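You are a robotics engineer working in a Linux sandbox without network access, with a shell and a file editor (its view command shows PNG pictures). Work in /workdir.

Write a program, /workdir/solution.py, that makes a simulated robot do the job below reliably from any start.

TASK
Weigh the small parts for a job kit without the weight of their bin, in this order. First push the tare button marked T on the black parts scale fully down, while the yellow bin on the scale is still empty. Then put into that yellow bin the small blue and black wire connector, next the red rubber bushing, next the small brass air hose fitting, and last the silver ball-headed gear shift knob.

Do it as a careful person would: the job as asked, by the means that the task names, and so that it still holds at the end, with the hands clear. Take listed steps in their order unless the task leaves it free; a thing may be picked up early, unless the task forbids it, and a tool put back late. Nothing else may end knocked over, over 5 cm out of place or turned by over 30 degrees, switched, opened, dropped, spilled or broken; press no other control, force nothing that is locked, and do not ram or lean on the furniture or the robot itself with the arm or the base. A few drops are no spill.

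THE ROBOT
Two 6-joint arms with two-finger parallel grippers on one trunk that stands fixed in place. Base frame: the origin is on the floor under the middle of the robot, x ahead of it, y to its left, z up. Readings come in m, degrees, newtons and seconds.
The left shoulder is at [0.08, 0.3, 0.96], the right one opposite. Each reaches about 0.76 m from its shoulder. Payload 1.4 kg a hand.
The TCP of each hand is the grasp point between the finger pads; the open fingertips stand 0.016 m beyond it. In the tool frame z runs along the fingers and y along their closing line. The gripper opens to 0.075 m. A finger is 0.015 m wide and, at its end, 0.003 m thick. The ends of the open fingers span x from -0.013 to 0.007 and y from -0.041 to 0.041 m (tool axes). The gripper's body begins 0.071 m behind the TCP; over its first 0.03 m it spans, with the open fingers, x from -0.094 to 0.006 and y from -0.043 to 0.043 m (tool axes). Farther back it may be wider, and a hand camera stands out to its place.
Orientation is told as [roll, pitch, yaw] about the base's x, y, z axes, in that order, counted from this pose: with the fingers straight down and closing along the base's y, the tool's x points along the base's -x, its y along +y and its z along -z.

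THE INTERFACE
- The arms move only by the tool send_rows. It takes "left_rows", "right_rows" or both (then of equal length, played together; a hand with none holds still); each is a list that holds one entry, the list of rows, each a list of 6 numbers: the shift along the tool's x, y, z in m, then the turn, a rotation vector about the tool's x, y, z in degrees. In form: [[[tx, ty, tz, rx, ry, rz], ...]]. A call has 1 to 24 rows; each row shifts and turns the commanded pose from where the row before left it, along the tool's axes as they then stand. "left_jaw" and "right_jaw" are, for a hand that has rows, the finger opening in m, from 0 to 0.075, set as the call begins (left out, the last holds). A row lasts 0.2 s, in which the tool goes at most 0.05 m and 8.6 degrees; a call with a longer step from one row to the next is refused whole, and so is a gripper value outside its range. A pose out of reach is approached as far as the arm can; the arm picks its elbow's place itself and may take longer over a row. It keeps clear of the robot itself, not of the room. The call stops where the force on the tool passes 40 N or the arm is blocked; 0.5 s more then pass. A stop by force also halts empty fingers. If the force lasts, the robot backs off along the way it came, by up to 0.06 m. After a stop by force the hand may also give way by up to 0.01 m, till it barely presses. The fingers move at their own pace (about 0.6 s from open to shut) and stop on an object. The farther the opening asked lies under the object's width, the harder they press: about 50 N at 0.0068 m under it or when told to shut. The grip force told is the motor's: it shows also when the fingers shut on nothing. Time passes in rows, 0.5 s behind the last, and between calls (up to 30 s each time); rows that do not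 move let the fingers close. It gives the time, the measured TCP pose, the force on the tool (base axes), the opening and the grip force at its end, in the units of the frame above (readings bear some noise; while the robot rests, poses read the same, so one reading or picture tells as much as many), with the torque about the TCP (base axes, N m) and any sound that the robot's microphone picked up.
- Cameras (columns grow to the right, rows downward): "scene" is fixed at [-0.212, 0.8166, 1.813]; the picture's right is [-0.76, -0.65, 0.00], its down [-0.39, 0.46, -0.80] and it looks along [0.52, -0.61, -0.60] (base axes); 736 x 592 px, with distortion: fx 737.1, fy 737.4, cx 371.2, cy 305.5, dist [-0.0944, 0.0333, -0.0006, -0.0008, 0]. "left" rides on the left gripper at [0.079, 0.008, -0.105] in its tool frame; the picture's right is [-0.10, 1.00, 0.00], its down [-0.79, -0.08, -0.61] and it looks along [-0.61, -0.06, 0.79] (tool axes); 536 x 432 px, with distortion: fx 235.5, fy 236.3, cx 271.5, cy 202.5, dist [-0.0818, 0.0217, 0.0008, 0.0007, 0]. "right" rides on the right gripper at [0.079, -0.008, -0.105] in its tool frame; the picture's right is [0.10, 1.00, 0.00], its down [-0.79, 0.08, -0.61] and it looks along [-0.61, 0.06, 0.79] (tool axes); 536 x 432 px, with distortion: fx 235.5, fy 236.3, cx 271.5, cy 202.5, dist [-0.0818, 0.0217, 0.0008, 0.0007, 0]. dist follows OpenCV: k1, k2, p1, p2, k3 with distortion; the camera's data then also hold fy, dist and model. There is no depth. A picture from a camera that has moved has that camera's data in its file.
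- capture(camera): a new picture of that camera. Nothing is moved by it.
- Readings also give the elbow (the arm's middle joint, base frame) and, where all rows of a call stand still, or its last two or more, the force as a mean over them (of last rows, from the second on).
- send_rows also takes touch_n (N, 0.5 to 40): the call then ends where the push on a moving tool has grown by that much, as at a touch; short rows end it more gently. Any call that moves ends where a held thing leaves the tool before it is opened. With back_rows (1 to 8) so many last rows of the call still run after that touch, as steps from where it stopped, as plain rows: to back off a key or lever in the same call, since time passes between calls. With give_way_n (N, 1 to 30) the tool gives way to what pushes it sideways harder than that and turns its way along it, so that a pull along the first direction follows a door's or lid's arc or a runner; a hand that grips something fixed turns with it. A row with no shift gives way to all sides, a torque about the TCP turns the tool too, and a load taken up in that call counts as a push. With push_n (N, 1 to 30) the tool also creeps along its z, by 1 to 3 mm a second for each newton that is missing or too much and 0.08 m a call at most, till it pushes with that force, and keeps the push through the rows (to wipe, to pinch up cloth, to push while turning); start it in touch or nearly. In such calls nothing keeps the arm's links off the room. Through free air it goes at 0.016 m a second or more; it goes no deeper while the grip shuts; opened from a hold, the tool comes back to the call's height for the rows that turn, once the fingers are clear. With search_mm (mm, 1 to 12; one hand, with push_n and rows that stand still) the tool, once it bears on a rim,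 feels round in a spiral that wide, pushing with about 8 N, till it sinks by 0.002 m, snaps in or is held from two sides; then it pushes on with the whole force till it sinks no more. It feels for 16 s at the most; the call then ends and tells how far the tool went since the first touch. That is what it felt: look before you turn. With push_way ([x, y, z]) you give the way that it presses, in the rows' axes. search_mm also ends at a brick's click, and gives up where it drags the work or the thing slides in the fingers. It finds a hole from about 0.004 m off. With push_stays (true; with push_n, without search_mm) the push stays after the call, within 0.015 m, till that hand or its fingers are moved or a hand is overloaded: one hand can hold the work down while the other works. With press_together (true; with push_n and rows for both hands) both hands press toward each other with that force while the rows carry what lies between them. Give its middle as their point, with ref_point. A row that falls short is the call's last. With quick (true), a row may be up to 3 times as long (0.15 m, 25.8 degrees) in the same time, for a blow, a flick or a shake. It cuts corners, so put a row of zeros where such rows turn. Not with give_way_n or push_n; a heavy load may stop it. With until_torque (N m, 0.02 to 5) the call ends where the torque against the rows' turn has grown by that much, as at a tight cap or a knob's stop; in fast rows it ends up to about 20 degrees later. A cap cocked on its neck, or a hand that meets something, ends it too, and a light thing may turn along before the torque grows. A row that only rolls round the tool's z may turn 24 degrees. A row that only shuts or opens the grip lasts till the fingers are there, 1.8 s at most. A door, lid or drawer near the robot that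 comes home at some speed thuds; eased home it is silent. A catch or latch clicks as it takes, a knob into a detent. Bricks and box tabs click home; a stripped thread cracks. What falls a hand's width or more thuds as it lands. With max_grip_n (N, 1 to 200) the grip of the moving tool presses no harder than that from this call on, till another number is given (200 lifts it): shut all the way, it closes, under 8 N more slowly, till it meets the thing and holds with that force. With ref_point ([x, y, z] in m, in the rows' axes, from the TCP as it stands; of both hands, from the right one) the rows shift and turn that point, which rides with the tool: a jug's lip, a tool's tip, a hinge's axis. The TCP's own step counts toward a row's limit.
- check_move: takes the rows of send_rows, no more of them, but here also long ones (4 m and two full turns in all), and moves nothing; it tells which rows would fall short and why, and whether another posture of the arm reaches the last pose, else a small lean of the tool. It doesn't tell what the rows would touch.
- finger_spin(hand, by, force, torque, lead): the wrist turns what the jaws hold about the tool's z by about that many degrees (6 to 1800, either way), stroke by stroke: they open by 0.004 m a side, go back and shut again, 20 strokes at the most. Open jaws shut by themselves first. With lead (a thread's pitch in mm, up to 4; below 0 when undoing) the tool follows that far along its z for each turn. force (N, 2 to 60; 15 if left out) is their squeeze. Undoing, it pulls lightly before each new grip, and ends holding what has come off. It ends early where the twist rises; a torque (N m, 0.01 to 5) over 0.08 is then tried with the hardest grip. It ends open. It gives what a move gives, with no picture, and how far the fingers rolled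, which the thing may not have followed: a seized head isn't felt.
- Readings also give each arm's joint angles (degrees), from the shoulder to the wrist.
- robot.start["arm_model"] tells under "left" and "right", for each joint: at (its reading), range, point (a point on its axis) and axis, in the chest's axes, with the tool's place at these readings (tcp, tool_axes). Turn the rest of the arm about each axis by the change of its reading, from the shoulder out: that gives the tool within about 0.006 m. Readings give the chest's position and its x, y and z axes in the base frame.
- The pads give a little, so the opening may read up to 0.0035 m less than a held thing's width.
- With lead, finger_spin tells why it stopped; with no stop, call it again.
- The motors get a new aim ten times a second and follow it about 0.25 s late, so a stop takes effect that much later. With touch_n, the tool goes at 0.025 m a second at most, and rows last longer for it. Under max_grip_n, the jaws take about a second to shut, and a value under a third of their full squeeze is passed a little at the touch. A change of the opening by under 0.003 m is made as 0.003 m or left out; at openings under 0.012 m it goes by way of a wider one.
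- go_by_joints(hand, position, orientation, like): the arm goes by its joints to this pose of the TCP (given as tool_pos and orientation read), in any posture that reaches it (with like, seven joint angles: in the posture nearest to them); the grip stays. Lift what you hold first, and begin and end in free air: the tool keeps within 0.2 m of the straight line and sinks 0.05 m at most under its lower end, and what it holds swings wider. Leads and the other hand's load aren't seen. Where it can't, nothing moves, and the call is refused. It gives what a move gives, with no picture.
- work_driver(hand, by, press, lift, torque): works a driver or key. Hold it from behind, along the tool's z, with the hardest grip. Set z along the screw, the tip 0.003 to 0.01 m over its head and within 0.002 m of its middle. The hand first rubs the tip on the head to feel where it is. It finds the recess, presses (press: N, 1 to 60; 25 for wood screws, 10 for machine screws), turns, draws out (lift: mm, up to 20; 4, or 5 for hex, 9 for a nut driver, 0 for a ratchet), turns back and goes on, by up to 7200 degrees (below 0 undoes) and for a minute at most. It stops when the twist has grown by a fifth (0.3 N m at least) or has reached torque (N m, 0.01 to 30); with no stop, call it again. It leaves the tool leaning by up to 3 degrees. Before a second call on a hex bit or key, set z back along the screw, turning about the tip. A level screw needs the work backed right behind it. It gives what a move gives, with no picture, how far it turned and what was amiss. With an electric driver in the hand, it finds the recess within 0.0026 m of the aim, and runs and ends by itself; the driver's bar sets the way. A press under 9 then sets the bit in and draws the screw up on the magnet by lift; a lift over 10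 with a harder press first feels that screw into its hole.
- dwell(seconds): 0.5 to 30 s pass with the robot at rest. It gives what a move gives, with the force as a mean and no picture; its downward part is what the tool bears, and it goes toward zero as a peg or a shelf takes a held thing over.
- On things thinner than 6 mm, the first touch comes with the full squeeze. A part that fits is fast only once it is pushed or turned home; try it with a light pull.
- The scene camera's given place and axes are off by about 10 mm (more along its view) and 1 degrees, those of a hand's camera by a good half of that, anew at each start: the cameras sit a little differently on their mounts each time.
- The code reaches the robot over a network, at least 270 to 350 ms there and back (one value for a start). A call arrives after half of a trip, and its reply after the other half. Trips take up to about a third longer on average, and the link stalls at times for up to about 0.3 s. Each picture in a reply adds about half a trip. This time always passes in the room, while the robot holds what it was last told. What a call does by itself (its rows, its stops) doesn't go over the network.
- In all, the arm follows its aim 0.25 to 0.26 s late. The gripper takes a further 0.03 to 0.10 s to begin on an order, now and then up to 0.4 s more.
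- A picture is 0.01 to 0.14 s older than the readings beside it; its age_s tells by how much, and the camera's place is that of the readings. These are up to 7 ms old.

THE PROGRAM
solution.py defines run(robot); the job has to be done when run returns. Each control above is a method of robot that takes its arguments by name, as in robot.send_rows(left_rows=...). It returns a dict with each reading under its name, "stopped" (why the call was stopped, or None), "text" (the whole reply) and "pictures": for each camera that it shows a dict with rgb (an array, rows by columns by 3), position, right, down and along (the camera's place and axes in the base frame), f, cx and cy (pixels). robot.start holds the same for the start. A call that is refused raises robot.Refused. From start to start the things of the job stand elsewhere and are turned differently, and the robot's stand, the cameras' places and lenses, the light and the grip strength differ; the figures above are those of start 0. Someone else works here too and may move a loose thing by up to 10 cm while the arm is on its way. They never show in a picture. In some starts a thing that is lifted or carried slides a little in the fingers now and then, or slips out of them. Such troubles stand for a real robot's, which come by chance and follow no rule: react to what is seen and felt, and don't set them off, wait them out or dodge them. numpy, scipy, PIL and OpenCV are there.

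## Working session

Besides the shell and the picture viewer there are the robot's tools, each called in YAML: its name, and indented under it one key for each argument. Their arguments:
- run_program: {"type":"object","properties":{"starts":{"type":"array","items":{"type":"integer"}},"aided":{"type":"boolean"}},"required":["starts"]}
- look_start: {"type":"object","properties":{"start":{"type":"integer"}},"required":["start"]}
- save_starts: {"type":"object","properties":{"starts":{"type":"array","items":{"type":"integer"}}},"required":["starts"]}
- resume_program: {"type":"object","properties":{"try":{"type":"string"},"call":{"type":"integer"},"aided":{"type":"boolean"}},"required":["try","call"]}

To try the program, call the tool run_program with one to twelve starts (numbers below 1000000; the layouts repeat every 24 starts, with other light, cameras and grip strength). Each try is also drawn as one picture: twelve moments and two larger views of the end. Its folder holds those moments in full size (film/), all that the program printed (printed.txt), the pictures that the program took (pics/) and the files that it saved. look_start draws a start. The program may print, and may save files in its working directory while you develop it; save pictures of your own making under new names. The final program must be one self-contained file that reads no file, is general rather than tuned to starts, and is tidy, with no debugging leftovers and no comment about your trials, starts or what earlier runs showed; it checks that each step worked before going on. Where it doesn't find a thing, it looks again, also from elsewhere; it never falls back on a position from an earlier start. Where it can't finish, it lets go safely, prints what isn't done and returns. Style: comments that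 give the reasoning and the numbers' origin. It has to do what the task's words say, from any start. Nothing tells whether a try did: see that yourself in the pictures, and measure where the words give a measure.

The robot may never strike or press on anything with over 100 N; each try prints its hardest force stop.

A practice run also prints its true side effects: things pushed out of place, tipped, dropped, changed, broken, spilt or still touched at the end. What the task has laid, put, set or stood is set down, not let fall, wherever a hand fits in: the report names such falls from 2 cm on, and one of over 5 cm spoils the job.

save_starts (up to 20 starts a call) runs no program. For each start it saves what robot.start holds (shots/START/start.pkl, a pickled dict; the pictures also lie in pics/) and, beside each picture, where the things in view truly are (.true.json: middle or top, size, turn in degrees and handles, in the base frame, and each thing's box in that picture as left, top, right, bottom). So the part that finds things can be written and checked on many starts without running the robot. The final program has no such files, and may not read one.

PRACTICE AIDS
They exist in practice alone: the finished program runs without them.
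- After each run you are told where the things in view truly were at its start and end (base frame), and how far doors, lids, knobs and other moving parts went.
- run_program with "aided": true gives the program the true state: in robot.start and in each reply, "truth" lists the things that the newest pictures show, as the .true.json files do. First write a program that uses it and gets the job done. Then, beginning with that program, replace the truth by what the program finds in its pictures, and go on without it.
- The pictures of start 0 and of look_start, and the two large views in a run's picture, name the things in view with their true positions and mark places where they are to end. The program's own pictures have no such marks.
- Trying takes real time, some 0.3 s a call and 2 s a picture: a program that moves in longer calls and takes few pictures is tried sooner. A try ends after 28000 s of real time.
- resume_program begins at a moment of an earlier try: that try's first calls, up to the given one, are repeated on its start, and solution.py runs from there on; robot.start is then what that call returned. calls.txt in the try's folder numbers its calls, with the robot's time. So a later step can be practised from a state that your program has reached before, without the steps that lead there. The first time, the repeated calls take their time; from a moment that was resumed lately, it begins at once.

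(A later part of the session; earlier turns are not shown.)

```bash
cd /workdir; cat src/00_head.py src/10_geometry.py src/20_arm_model.py src/30_bin.py src/40_parts.py
```

```text
"""Tare the parts scale, then put four small parts into its yellow bin, in order.

The arms are soft and their readings are off by degrees, so nothing is done by
dead reckoning: the bin serves as a landmark for both hand cameras, each part is
matched with a simple model of its shape, and grasps and releases are searched
against a height map so that the hand sets each part down low inside the bin.
Lengths are in metres and in the base frame unless said otherwise.
"""
from collections import namedtuple
from contextlib import suppress
from dataclasses import dataclass
from functools import cached_property, partial
from itertools import chain, product

import cv2
import numpy as np
from scipy import ndimage
from scipy.optimize import least_squares, minimize
from scipy.spatial import ConvexHull
from scipy.spatial.transform import Rotation

# ------------------------------------------------------------------ geometry

# Tool axes with the fingers straight down, from which orientations are told.
FINGERS_DOWN = np.diag([-1.0, 1.0, -1.0])
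UP = np.array([0.0, 0.0, 1.0])


def turn(vector):
    """Rotation matrix of a rotation vector in radians."""
    return cv2.Rodrigues(np.asarray(vector, float))[0]


def turn_vector(matrix):
    return Rotation.from_matrix(matrix).as_rotvec()


def pose(rotation, position):
    result = np.eye(4)
    result[:3, :3], result[:3, 3] = rotation, position
    return result


def flat_pose(x, y, z, yaw):
    return pose(turn([0, 0, yaw]), [x, y, z])


def shifted(frame, shift):
    return pose(frame[:3, :3], frame[:3, 3] + shift)


def nudged(frame, twist):
    """A frame shifted by twist[:3] and turned in place by twist[3:]."""
    return pose(turn(twist[3:]) @ frame[:3, :3], frame[:3, 3] + twist[:3])


def twist_between(start, end):
    return np.r_[end[:3, 3] - start[:3, 3],
                 turn_vector(end[:3, :3] @ start[:3, :3].T)]


def out_of(frame, points):
    """Points given in a frame, expressed in that frame's parent."""
    return np.asarray(points, float) @ frame[:3, :3].T + frame[:3, 3]


def into(frame, points):
    return (np.asarray(points, float) - frame[:3, 3]) @ frame[:3, :3]


def unit(vectors):
    return vectors / (np.linalg.norm(vectors, axis=-1, keepdims=True) + 1e-12)


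def grid(*axes):
    return np.stack(np.meshgrid(*axes, indexing="ij"), -1).reshape(-1, len(axes))


def hand_axes(heading, tilt, roll):
    """Tool axes, from degrees: the fingers lean by tilt from straight down
    toward the compass heading, and the hand is rolled about them."""
    heading, tilt, roll = np.radians([heading, tilt, roll])
    return (turn([0, 0, heading]) @ turn([0, -tilt, 0]) @ FINGERS_DOWN
            @ turn([0, 0, roll]))


class Picture:
    """A picture with its lens; frame is the camera's pose."""

    def __init__(self, data):
        self.rgb = np.ascontiguousarray(data["rgb"], dtype=np.uint8)
        self.size = np.array(self.rgb.shape[1::-1])
        self.focal = np.array([data["f"], data.get("fy", data["f"])])
        self.centre = np.array([data["cx"], data["cy"]])
        self.dist = np.array(data.get("dist", np.zeros(5)), float)
        axes = np.c_[data["right"], data["down"], data["along"]]
        self.frame = pose(Rotation.from_matrix(axes).as_matrix(), data["position"])
        self.hidden = np.zeros(self.rgb.shape[:2], np.uint8)  # by the hand
        self.lacks_bin = False  # whether it should show the bin but does not

    def pixels(self, local):
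        """Pixels of points given in the camera's own frame."""
        flat = local[..., :2] / np.maximum(local[..., 2:], 1e-3)
        x, y = np.moveaxis(np.clip(flat, -3, 3), -1, 0)
        k1, k2, p1, p2, k3 = self.dist
        r2 = x * x + y * y
        radial = 1 + r2 * (k1 + r2 * (k2 + r2 * k3))
        bent = np.stack([x * radial + 2 * p1 * x * y + p2 * (r2 + 2 * x * x),
                         y * radial + 2 * p2 * x * y + p1 * (r2 + 2 * y * y)], -1)
        return bent * self.focal + self.centre

    def project(self, points):
        return self.pixels(into(self.frame, points))

    def rays(self, pixels):
        lens = np.array([[self.focal[0], 0, self.centre[0]],
                         [0, self.focal[1], self.centre[1]], [0, 0, 1]])
        flat = cv2.undistortPoints(np.asarray(pixels, float).reshape(-1, 1, 2),
                                   lens, self.dist)[:, 0]
        return unit(np.c_[flat, np.ones(len(flat))]) @ self.frame[:3, :3].T

    def on_level(self, pixels, height):
        """Where the pixels' rays meet a level plane."""
        rays, eye = self.rays(pixels), self.frame[:3, 3]
        return eye + rays * (height - eye[2]) / np.minimum(rays[:, 2:], -1e-3)

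    def shows(self, pixels, border=2):
        inside = np.all((pixels > border) & (pixels < self.size - 1 - border), -1)
        return inside & (sample(self.hidden, pixels, order=0) == 0)


def white_balance(rgb):
    """The matrix that takes out a camera's colour cast, found from the nearly grey
    pixels of a picture of the floor. Colours below are given for a light in which
    that grey lacks 3 % of blue."""
    pixels = rgb.reshape(-1, 3) + 1.0
    peak = pixels.max(1)
    grey = pixels[(pixels.min(1) > 0.7 * peak) & (peak > 30) & (peak < 240)]
    return np.diag([1, 1, 0.97] / np.median(grey / grey[:, 1:2], 0))


def sample(image, pixels, order=1):
    return ndimage.map_coordinates(image, [pixels[..., 1], pixels[..., 0]],
                                   order=order, mode="nearest")


def find_edges(image, pixels, normals, reach, outermost=False):
    """Offset and size of the steepest fall of an image along each normal. Where
    outermost is set, a fall does not count if the image rises again beyond it."""
    steps = np.arange(-reach - 1, reach + 1.01, 0.25)
    profile = sample(image, pixels[:, None] + steps[:, None] * normals[:, None])
    profile = np.where(np.reshape(outermost, (-1, 1)),
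                       np.maximum.accumulate(profile[:, ::-1], 1)[:, ::-1], profile)
    fall = ndimage.gaussian_filter1d(profile[:, :-8] - profile[:, 8:], 2, axis=1)
    best = fall.argmax(1)
    inner = (best > 0) & (best < fall.shape[1] - 1)
    return steps[4:-4][best], fall.max(1) * inner


def slopes(function, values, step=1e-5):
    """A function's value and its Jacobian (last axis) by finite differences."""
    here = function(values)
    return here, np.stack([(function(values + step * axis) - here) / step
                           for axis in np.eye(len(values))], -1)


def climb(function, start, steps):
    """A local maximum, as (value, place)."""
    fit = minimize(lambda trial: -function(start + trial * steps), np.zeros(len(steps)),
                   method="Nelder-Mead", options={
                       "initial_simplex": np.eye(len(steps) + 1, len(steps), -1),
                       "xatol": 0.1, "fatol": 0.003})
    return -fit.fun, start + fit.x * steps

# ------------------------------------------------------------ the arm's build

class Chain:
    """Closed-form kinematics, with lengths and ranges from the arm model.

    A vertical axis turns a plane that holds three parallel joints; the last two
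    axes meet in one point of that plane, the wrist.
    """

    def __init__(self, start, side):
        model, real = start["arm_model"][side], [0, 1, 3, 4, 5, 6]
        chest = np.array(start["chest position"])
        points = np.array(model["point"])[real] + chest
        axes = unit(np.array(model["axis"])[real])
        tool = pose(np.array(model["tool_axes"]).T, np.array(model["tcp"]) + chest)
        wrist = points[5] + axes[5] * ((points[4] - points[5]) @ axes[5])
        self.root = np.r_[points[0][:2], points[1][2]]
        self.lengths = np.linalg.norm(
            np.diff([self.root, *points[1:4], wrist], axis=0), axis=1)
        self.wrist = into(tool, wrist)
        angles, _, own_axes = self.solve(tool[:3, :3], tool[:3, 3])
        sense = np.sign((own_axes * axes).sum(1))[:, None]
        room = np.array(model["range"])[real] - np.array(model["at"])[real, None]
        self.limits = np.sort(angles[:, None] + sense * room, axis=1)
        # A nearly straight elbow gains no reach and moves in jerks.
        self.limits[2, 0] = 14

    def solve(self, rotation, position):
        """Joint angles (degrees), points and axes for one or many tool poses."""
        offset, upper, fore, link = self.lengths
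        wrist = position + rotation @ self.wrist
        outward = unit((wrist - self.root) * [1, 1, 0])
        across = np.cross(UP, outward)
        shoulder = self.root + offset * outward
        fingers = np.broadcast_to(rotation[..., 2], wrist.shape)
        aside = (fingers * across).sum(-1)
        link_way = unit(fingers - aside[..., None] * across)
        knuckle = wrist - link * link_way

        def lean(way):
            return np.arctan2((way * outward).sum(-1), way[..., 2])

        span = np.linalg.norm(knuckle - shoulder, axis=-1)
        bend = np.arccos(np.clip((span ** 2 - upper ** 2 - fore ** 2)
                                 / (2 * upper * fore), -1, 1))
        raised = lean(knuckle - shoulder) - np.arctan2(
            fore * np.sin(bend), upper + fore * np.cos(bend))
        elbow = shoulder + upper * (np.sin(raised)[..., None] * outward
                                    + np.cos(raised)[..., None] * UP)
        pitch = (lean(link_way) - raised - bend + np.pi) % (2 * np.pi) - np.pi
        hinge = np.cross(across, link_way)
        roll = np.arctan2(-(rotation[..., 1] * hinge).sum(-1),
                          (rotation[..., 0] * hinge).sum(-1))
        angles = [np.arctan2(outward[..., 1], outward[..., 0]), raised, bend,
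                  pitch, np.arcsin(aside), roll]
        return (np.degrees(np.stack(angles, -1)),
                np.stack([shoulder - offset * outward, shoulder, elbow, knuckle,
                          wrist, wrist], -2),
                np.stack([np.cross(outward, across), across, across, across,
                          -hinge, fingers], -2))

    def angles(self, tool):
        return self.solve(tool[:3, :3], tool[:3, 3])[0]

    def forward(self, angles):
        """The tool's pose at these joint angles."""
        swing, raised, bend, pitch, aside, roll = np.radians(angles)
        leans = np.r_[np.pi / 2, np.cumsum([raised, bend, pitch])]
        wrist = [self.lengths @ np.sin(leans), 0, self.lengths @ np.cos(leans)]
        rotation = (turn([0, 0, swing]) @ turn([0, leans[-1], 0])
                    @ turn([-aside, 0, 0]) @ turn([0, 0, roll]))
        return pose(rotation, self.root + turn([0, 0, swing]) @ wrist - rotation @ self.wrist)

    def lifted(self, tool, height):
        """The pose raised by the shoulder alone. The bench is at shoulder height,
        so this goes almost straight up, and it never leaves the arm's reach."""
        angles, points, _ = self.solve(tool[:3, :3], tool[:3, 3])
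        angles[1] -= np.degrees(height / np.linalg.norm((tool[:3, 3] - points[1])[:2]))
        return self.forward(angles)

    def room(self, rotation, position):
        """Degrees left to the nearest joint limit; below 0 is out of reach."""
        angles = self.solve(rotation, position)[0]
        return np.minimum(angles - self.limits[:, 0],
                          self.limits[:, 1] - angles).min(-1)


FULLY_OPEN = 0.075
FINGERTIP = np.array([0.0, 0.0, 0.016])
# Tool x and z of the pad's corner on the camera's side.
PAD_CORNER = np.array([0.005, 0.016])
# Straight stretches of a finger's outline as the hand camera sees it, measured
# in its pictures: (x, distance from the pad, z) in tool axes at both ends, and
# whether the free side lies away from (+1) or toward (-1) the other finger.
FINGER_EDGES = [((0.006, 0.0030, 0.013), (0.006, 0.0066, -0.007), 1),
                ((0.006, 0.0085, -0.015), (0.006, 0.0210, -0.045), 1),
                ((-0.013, 0.0, 0.006), (-0.040, 0.0016, -0.024), -1)]
# Cross sections of the wedge-shaped finger: z, least x, greatest x, thickness.
FINGER_SECTIONS = np.array([[-0.071, -0.080, 0.007, 0.024],
                            [-0.050, -0.064, 0.007, 0.023],
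                            [-0.011, -0.028, 0.007, 0.007],
                            [0.010, -0.010, 0.007, 0.0035],
                            [0.016, -0.005, 0.004, 0.002]])


def finger_points(opening, sign, levels, across=2):
    """Points on both faces of one finger, in tool axes."""
    points = []
    for z in levels:
        low, high, thick = (np.interp(z, FINGER_SECTIONS[:, 0], column)
                            for column in FINGER_SECTIONS.T[1:])
        points.append(grid(np.linspace(low, high, across),
                           sign * (opening / 2 + np.array([0, thick])), [z]))
    return np.concatenate(points)


def hand_silhouette(picture, mount, opening):
    """Mask of the pixels that the hand covers in its own camera."""
    mask = np.zeros_like(picture.hidden)
    pieces = [finger_points(opening, sign, FINGER_SECTIONS[k:k + 2, 0])
              for sign in (-1, 1) for k in range(len(FINGER_SECTIONS) - 1)]
    pieces.append(grid([-0.09, 0.007], [-0.05, 0.05], [-0.056, -0.2]))
    for piece in pieces:
        corners = picture.pixels(into(mount, piece)).round().astype(np.int32)
        cv2.fillConvexPoly(mask, cv2.convexHull(corners), 1)
    return cv2.dilate(mask, np.ones((5, 5), np.uint8))


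def finger_outline(picture, mount, opening):
    """Points of FINGER_EDGES, their pixels and normals toward the free side."""
    points, normals = [], []
    for sign in (-1, 1):
        for first, last, free in FINGER_EDGES:
            line = (np.linspace(first, last, 12) + [0, opening / 2, 0]) * [1, sign, 1]
            along = np.gradient(picture.pixels(into(mount, line)), axis=0)
            normal = unit(along[:, ::-1] * [1, -1])
            points.append(line)
            normals.append(normal * np.sign(normal[:, :1]) * sign * free)
    points = np.concatenate(points)
    return points, picture.pixels(into(mount, points)), np.concatenate(normals)


def fit_mount(told, shots):
    """The camera's true pose in the tool frame, from (picture, opening) pairs
    that show the dark fingers before something brighter. Also gives the share of
    the outline that was found."""
    darkness = [-picture.rgb.max(2).astype(np.float32) for picture, _ in shots]
    # The mount is off by about 6 mm, so three times that is searched.
    shifts = grid(*[np.arange(-0.018, 0.0181, 0.002)] * 3)
    score = 0
    for (picture, opening), dark in zip(shots, darkness):
        points, _, normals = finger_outline(picture, told, opening)
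        pixels = picture.pixels(into(told, points - shifts[:, None]))
        step = sample(dark, pixels - 3 * normals) - sample(dark, pixels + 3 * normals)
        score = score + np.clip(step, -40, 40).mean(1)
    twist = np.r_[shifts[score.argmax()], 0, 0, 0]
    spread = np.array([0.006] * 3 + [0.007] * 3)
    for reach in (6, 3, 2):
        found = []
        for (picture, opening), dark in zip(shots, darkness):
            points, pixels, normals = finger_outline(picture, nudged(told, twist), opening)
< truncated lines 336-391 >
...ue."""
    red, green, blue = np.moveaxis(rgb.astype(np.float32), -1, 0)
    return np.minimum(red, 1.2 * green) - blue


def yellow_mask(rgb):
    hue, saturation, value = cv2.split(cv2.cvtColor(rgb, cv2.COLOR_RGB2HSV))
    return (hue >= 18) & (hue <= 33) & (saturation > 160) & (value > 70)


def guess_bin(picture):
    """Rough poses of the bin, one for each broad yellow patch that fits its outline."""
    # The holes are the label on the front; opening by 11 pixels takes the cord out.
    mask = ndimage.binary_fill_holes(yellow_mask(picture.rgb)) & (picture.hidden == 0)
    mask = cv2.morphologyEx(mask.astype(np.uint8), cv2.MORPH_OPEN, np.ones((11, 11), np.uint8))
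    _, _, stats, middles = cv2.connectedComponentsWithStats(mask)
    guesses = []
    for middle in middles[1:][stats[1:, cv2.CC_STAT_AREA] > 1000]:
        # A finger may cut the bin in two, so all the yellow nearby counts.
        patch = mask & cv2.circle(np.zeros_like(mask), middle.astype(int).tolist(), 100, 1, -1)

        def overlap(place, patch=patch):
            corners = picture.project(out_of(flat_pose(*place), BIN_CORNERS))
            painted = cv2.fillConvexPoly(np.zeros_like(mask), cv2.convexHull(
                (corners * 16).astype(np.int32)), 1, shift=4) & (picture.hidden == 0)
            return np.count_nonzero(painted & patch) / np.count_nonzero(painted | patch)

        # The height is left free, since the hand's own tilt is not yet known.
        x, y, _ = picture.on_level(middle, PLATE + BIN_HEIGHT / 2)[0]
        value, place = max((climb(overlap, np.array([x, y, PLATE, yaw]), [0.015] * 3 + [0.2])
                            for yaw in np.radians(np.arange(0, 360, 30))), key=lambda fit: fit[0])
        if value > 0.7 and abs(place[2] - PLATE) < 0.06:
            guesses.append(flat_pose(*place[:2], PLATE, place[3]))
    return guesses


def bin_outline(picture, bin_frame):
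    """Points along the bin's outline, their pixels and outward normals."""
    corners = out_of(bin_frame, BIN_CORNERS)
    local = into(picture.frame, corners)
    # The hull is taken as seen toward the bin, which holds even if a corner
    # lies beside the lens.
    toward = unit(local.mean(0))
    sideways = unit(np.cross([0, 1, 0], toward))
    flat = local @ np.c_[sideways, np.cross(toward, sideways)] / np.maximum(
        local @ toward, 1e-3)[:, None]
    order = ConvexHull(flat).vertices
    points, ways = [], []
    for ends in np.c_[order, np.roll(order, -1)]:
        # No edge joins the tops of the two slopes; the bin is open there.
        if np.all(BIN_CORNERS[ends, 1] == BIN_SLOPE_START):
            continue
        first, last = corners[ends]
        count = int(np.linalg.norm(last - first) / 0.004)
        points += list(np.linspace(first, last, count + 1)[1:-1])
        ways += [unit(last - first)] * (count - 1)
    points = np.array(points)
    pixels = picture.project(points)
    along = picture.project(points + 1e-4 * np.array(ways)) - pixels
    return points, pixels, unit(along[:, ::-1] * [1, -1])


class PoseFilter:
    """Kalman filter for the gap between a hand's read and true pose.

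    "True" means relative to the bin as first located, which is all the job needs.
    The gap is modelled by its causes, so that what is learnt in one posture
    carries over to the next; every picture that shows the bin corrects it.
    """

    # Spreads before the first picture, in the order of the state.
    SPREAD = np.r_[
        np.radians([0.15, 0.15, 0.15, 0.25, 0.25, 0.3]),  # play in each joint
        np.radians([0.8, 0.8, 0.8, 1.5, 1.5, 1.5]),  # zero of each joint
        np.radians([1.5, 1.5, 3.0]),  # sag of the lifting joints per metre of lever
        [0.003] * 3, np.radians([2.0] * 3),  # seat of the hand on the wrist
        [0.015, 0.015, 0.006], np.radians([0.3, 0.3, 2.0]),  # pose of the bin
        0.5]  # pixels by which blur widens a bright outline
    PLAY, BIN_SLIDE = slice(0, 6), [21, 22, 26]

    def __init__(self, chain, bin_frame):
        self.chain, self.bin_frame = chain, bin_frame
        self.state = np.zeros(len(self.SPREAD))
        self.covariance = np.diag(self.SPREAD ** 2)

    def effects(self, read):
        """The twist of the tool that each entry of the state causes, for one
        read pose or a stack of them."""
        rotation, tcp = read[..., :3, :3], read[..., None, :3, 3]
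        _, points, axes = self.chain.solve(rotation, tcp[..., 0, :])
        levers = np.linalg.norm((points[..., 4:5, :] - points)[..., :2], axis=-1, keepdims=True)
        tool_axes, base_axes = rotation.swapaxes(-1, -2), np.eye(3) + 0 * rotation

        def about(ways, centre):
            return np.concatenate([np.cross(ways, tcp - centre), ways], -1)

        def along(ways):
            return np.concatenate([ways, 0 * ways], -1)

        joints = about(axes, points)
        return np.concatenate(
            [joints, joints, (joints * levers)[..., 1:4, :],
             along(tool_axes), about(tool_axes, tcp),
             along(base_axes), about(base_axes, self.bin_frame[:3, 3]),
             0 * joints[..., :1, :]], -2).swapaxes(-1, -2)

    def true(self, read):
        return nudged(read, self.effects(read) @ self.state)

    def to_read(self, true):
        """The reading at which the hand truly has this pose."""
        read = true
        for _ in range(3):
            read = nudged(true, -self.effects(read) @ self.state)
        return read

    def doubt_bin(self):
        """Allow for the bin having been nudged on the scale."""
        self.covariance[self.BIN_SLIDE, self.BIN_SLIDE] += np.array([0.002, 0.002, 0.015]) ** 2

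    def correct(self, picture, read, mount):
        """Fit the bin's outline and give the picture its true camera pose.
        Tells how many points of the outline agree."""
        # The play is taken up anew by every move.
        self.state[self.PLAY] = self.covariance[self.PLAY] = self.covariance[:, self.PLAY] = 0
        self.covariance[self.PLAY, self.PLAY] = np.diag(self.SPREAD[self.PLAY] ** 2)
        # Only seven mixtures of the state show: the twist and the widening.
        shown = np.r_[self.effects(read), np.eye(len(self.state))[-1:]]
        expected, doubt = shown @ self.state, shown @ self.covariance @ shown.T
        fit = self.fit_outline(picture, lambda twist: nudged(read, twist) @ mount,
                               expected, doubt)
        agreeing = 0
        if fit is not None:
            found, left_doubt, agreeing = fit
            gain = self.covariance @ shown.T @ np.linalg.inv(doubt)
            self.state += gain @ (found - expected)
            self.covariance += gain @ (left_doubt - doubt) @ gain.T
        picture.frame = self.true(read) @ mount
        # From right over the bin, too little of its outline may show to tell.
        in_view = picture.shows(bin_outline(picture, self.bin_frame)[1], 4)
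        picture.lacks_bin = fit is None and in_view.sum() > 40
        return agreeing

    def fit_outline(self, picture, camera_at, expected, doubt):
        yellow = yellowness(picture.rgb)
        mask = cv2.GaussianBlur(yellow_mask(picture.rgb).astype(np.float32), (0, 0), 1.0)
        found, weight = expected.copy(), np.linalg.inv(doubt)
        # The clean mask guides the wide search; the plain colour has the finer edge.
        for image, least, reach in ([(mask, 0.3, reach) for reach in (40, 25, 15, 8, 5)]
                                    + [(yellow, 15, 3), (yellow, 15, 2)]):
            picture.frame = camera_at(found[:6])
            points, pixels, normals = bin_outline(picture, self.bin_frame)
            # The label on the front has edges of its own, just inside the bin's.
            on_front = into(self.bin_frame, points)[:, 1] > BIN_SLOPE_START
            offset, fall = find_edges(image, pixels, normals, reach, on_front)
            seen = pixels + offset[:, None] * normals
            in_view = picture.shows(pixels, 4)
            sure = (in_view & (fall > least) & picture.shows(seen + 2 * normals)
                    & (sample(mask, seen - 3 * normals) > 0.5))
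            if sure.sum() < 15:
                return None
            points, normals, seen = points[sure], normals[sure], seen[sure]

            def misses(trial, points=points, normals=normals, seen=seen):
                pixels = picture.pixels(into(camera_at(trial[:6]), points))
                return ((pixels - seen) * normals).sum(1) + trial[6]

            for _ in range(3):
                miss, slope = slopes(misses, found)
                # Neighbours along an edge err alike, so each counts as good to
                # half the reach only; far outliers count hardly at all.
                trust = 1 / (1 + (3 * miss / reach) ** 2) / (reach / 2) ** 2
                information = weight + slope.T @ (trust[:, None] * slope)
                found -= np.linalg.solve(
                    information, slope.T @ (trust * miss) + weight @ (found - expected))
        agreeing = (np.abs(misses(found)) < 1).sum()
        if agreeing < max(15, 0.55 * in_view.sum()):
            return None
        return found, np.linalg.inv(information), agreeing


def locate_bin(shots):
    """The bin's frame that agrees best with all (hand, picture, read) shots, or None."""
    best, most = None, 0
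    for guess in [guess for _, picture, _ in shots for guess in guess_bin(picture)]:
        # Each round moves the bin to where the hands' filters would have it.
        for _ in range(6):
            slide, agreeing = np.zeros(6), 0
            for hand, picture, read in shots:
                trial = PoseFilter(hand.chain, guess)
                agreeing += trial.correct(picture, read, hand.mount)
                slide[[0, 1, 5]] += trial.state[trial.BIN_SLIDE] / len(shots)
            guess = nudged(guess, -slide)
        if agreeing > most:
            best, most = guess, agreeing
    return best

# ----------------------------------------------------------------- the parts

def block(xs, ys, zs):
    return grid(*(np.linspace(low, high, 2 + int((high - low) / 0.009))
                  for low, high in (xs, ys, zs)))


def rod(*rings):
    """Points of a round body, from (x, z, diameter) of its level cross sections."""
    angles = np.linspace(0, 2 * np.pi, 12, endpoint=False)
    return np.concatenate([np.c_[x + width / 2 * np.cos(angles), width / 2 * np.sin(angles),
                                 np.full(12, z)] for x, z, width in rings])


# A grip: the point between the pads, the part's width there, and a price for
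# being less secure. The jaws close along `along` (flat faces) or square to
# `around` (round bodies); a ball has neither. As they shut on a round post, the
# part may turn about it by up to `twist` degrees.
Grip = namedtuple("Grip", "point width price along around twist", defaults=(0.0, None, None, 0))
# The price of grips at an end of a part, for when it has fallen against a wall.
LAST_RESORT = 6.0


@dataclass(eq=False)
class Kind:
    """What is known of one part, in its own frame; z = 0 is its underside."""

    name: str
    pieces: list  # convex, each as a cloud of points
    rests: list  # the ways it can lie, as rotation vectors in degrees
    grips: list
    low_middle: float  # height of its middle when it lies
    spot: float  # its preferred place along the bin
    sure: float  # a match that other things on the bench hardly reach
    coloured: int = 2  # so many pieces, from the first, show its colour
    gap: int = 1  # mm; highlights and holes up to this size count as coloured
    halo: int = 30  # mm; its colour within this distance speaks against a match
    pivot: tuple = None  # the point by which it is found; else its middle
    inset: float = 0.0  # a grip nearer than this to the pads' edge is shaky

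    def __post_init__(self):
        self.body = np.concatenate(self.pieces)
        self.middle = (self.body.min(0) + self.body.max(0)) / 2
        self.pivot = self.middle if self.pivot is None else np.array(self.pivot)


X_AXIS, Y_AXIS, Z_AXIS = np.eye(3)
BALL_RADIUS, BALL_HEIGHT, STEM_END = 0.016, 0.018, 0.056

# Sizes were measured in calibrated hand-camera pictures.
# The spots fill the bin from the back, so that the hand which comes in over the
# low front never has to pass over a part.
CONNECTOR = Kind(
    "wire connector",
    pieces=[block((-0.0255, -0.001), (-0.0085, 0.0085), (0, 0.011)),
            rod((0.018, 0.013, 0.0075), (0.020, 0.023, 0.0075), (0.022, 0.033, 0.0075)),
            block((-0.001, 0.023), (-0.01, 0.01), (0, 0.013))],
    rests=[(0, 0, 0), (90, 0, 0), (-90, 0, 0), (0, 155, 0)],
    grips=[Grip((0.004, 0, 0.007), 0.020, along=Y_AXIS),
           Grip((-0.001, 0, 0.007), 0.049, 0.6, along=X_AXIS),
           Grip((0.002, 0, 0.007), 0.013, 0.3, along=Z_AXIS),
           Grip((0.0205, 0, 0.025), 0.008, 1.2, around=Z_AXIS, twist=25),
           Grip((-0.016, 0, 0.006), 0.017, LAST_RESORT, along=Y_AXIS),
           Grip((-0.016, 0, 0.006), 0.011, LAST_RESORT, along=Z_AXIS)],
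    low_middle=0.012, spot=-0.06, sure=0.58)
BUSHING = Kind(
    "rubber bushing",
    pieces=[rod((0, 0, 0.016), (0, 0, 0.037), (0, 0.004, 0.037)),
            rod((0, 0.004, 0.032), (0, 0.015, 0.032), (0, 0.027, 0.032), (0, 0.027, 0.016))],
    rests=[(0, 0, 0), (180, 0, 0), (0, 96, 0)],
    grips=[Grip((0, 0, 0.015), 0.033, around=Z_AXIS),
           Grip((0, 0, 0.021), 0.033, 0.3, around=Z_AXIS),
           Grip((0, 0, 0.0135), 0.027, 0.1, along=Z_AXIS)],
    low_middle=0.0135, spot=-0.025, sure=0.78, gap=17)
FITTING = Kind(
    "air fitting",
    pieces=[rod((0, 0, 0.0175), (0, 0.010, 0.0175)),
            rod((0, 0.010, 0.012), (0, 0.020, 0.012), (0, 0.030, 0.0105), (0, 0.038, 0.008))],
    rests=[(0, 0, 0), (0, 97, 0)],
    grips=[Grip((0, 0, 0.017), 0.012, around=Z_AXIS),
           Grip((0, 0, 0.026), 0.011, 0.4, around=Z_AXIS),
           Grip((0, 0, 0.033), 0.010, LAST_RESORT, around=Z_AXIS),
           Grip((0, 0, 0.006), 0.018, LAST_RESORT, around=Z_AXIS),
           Grip((0, 0, 0.019), 0.038, LAST_RESORT, along=Z_AXIS)],
    low_middle=0.012, spot=0.015, sure=0.73, gap=13, halo=10)
# A ball touches each pad in one point only, and the hand's aim is off by up to 4 mm.
KNOB = Kind(
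    "shift knob",
    pieces=[rod(*[(0, BALL_HEIGHT + BALL_RADIUS * np.sin(angle), 2 * BALL_RADIUS * np.cos(angle))
                  for angle in np.radians([-75, -40, 0, 40, 75])]),
            block((0.015, STEM_END), (-0.004, 0.004), (0.003, 0.017)),
            block((-0.01, 0.01), (-0.01, 0.01), (0, 0.003))],
    rests=[(0, 0, 0), (80, 0, 0), (-80, 0, 0)],
    grips=[Grip((0, 0, BALL_HEIGHT), 2 * BALL_RADIUS),
           Grip((0.03, 0, 0.01), 0.008, 2 * LAST_RESORT, along=Y_AXIS),
           Grip((0.03, 0, 0.01), 0.014, 2 * LAST_RESORT, along=Z_AXIS)],
    low_middle=0.015, spot=0.055, sure=0.68, pivot=(0, 0, BALL_HEIGHT), inset=0.0065)
JOB_ORDER = [CONNECTOR, BUSHING, FITTING, KNOB]
```

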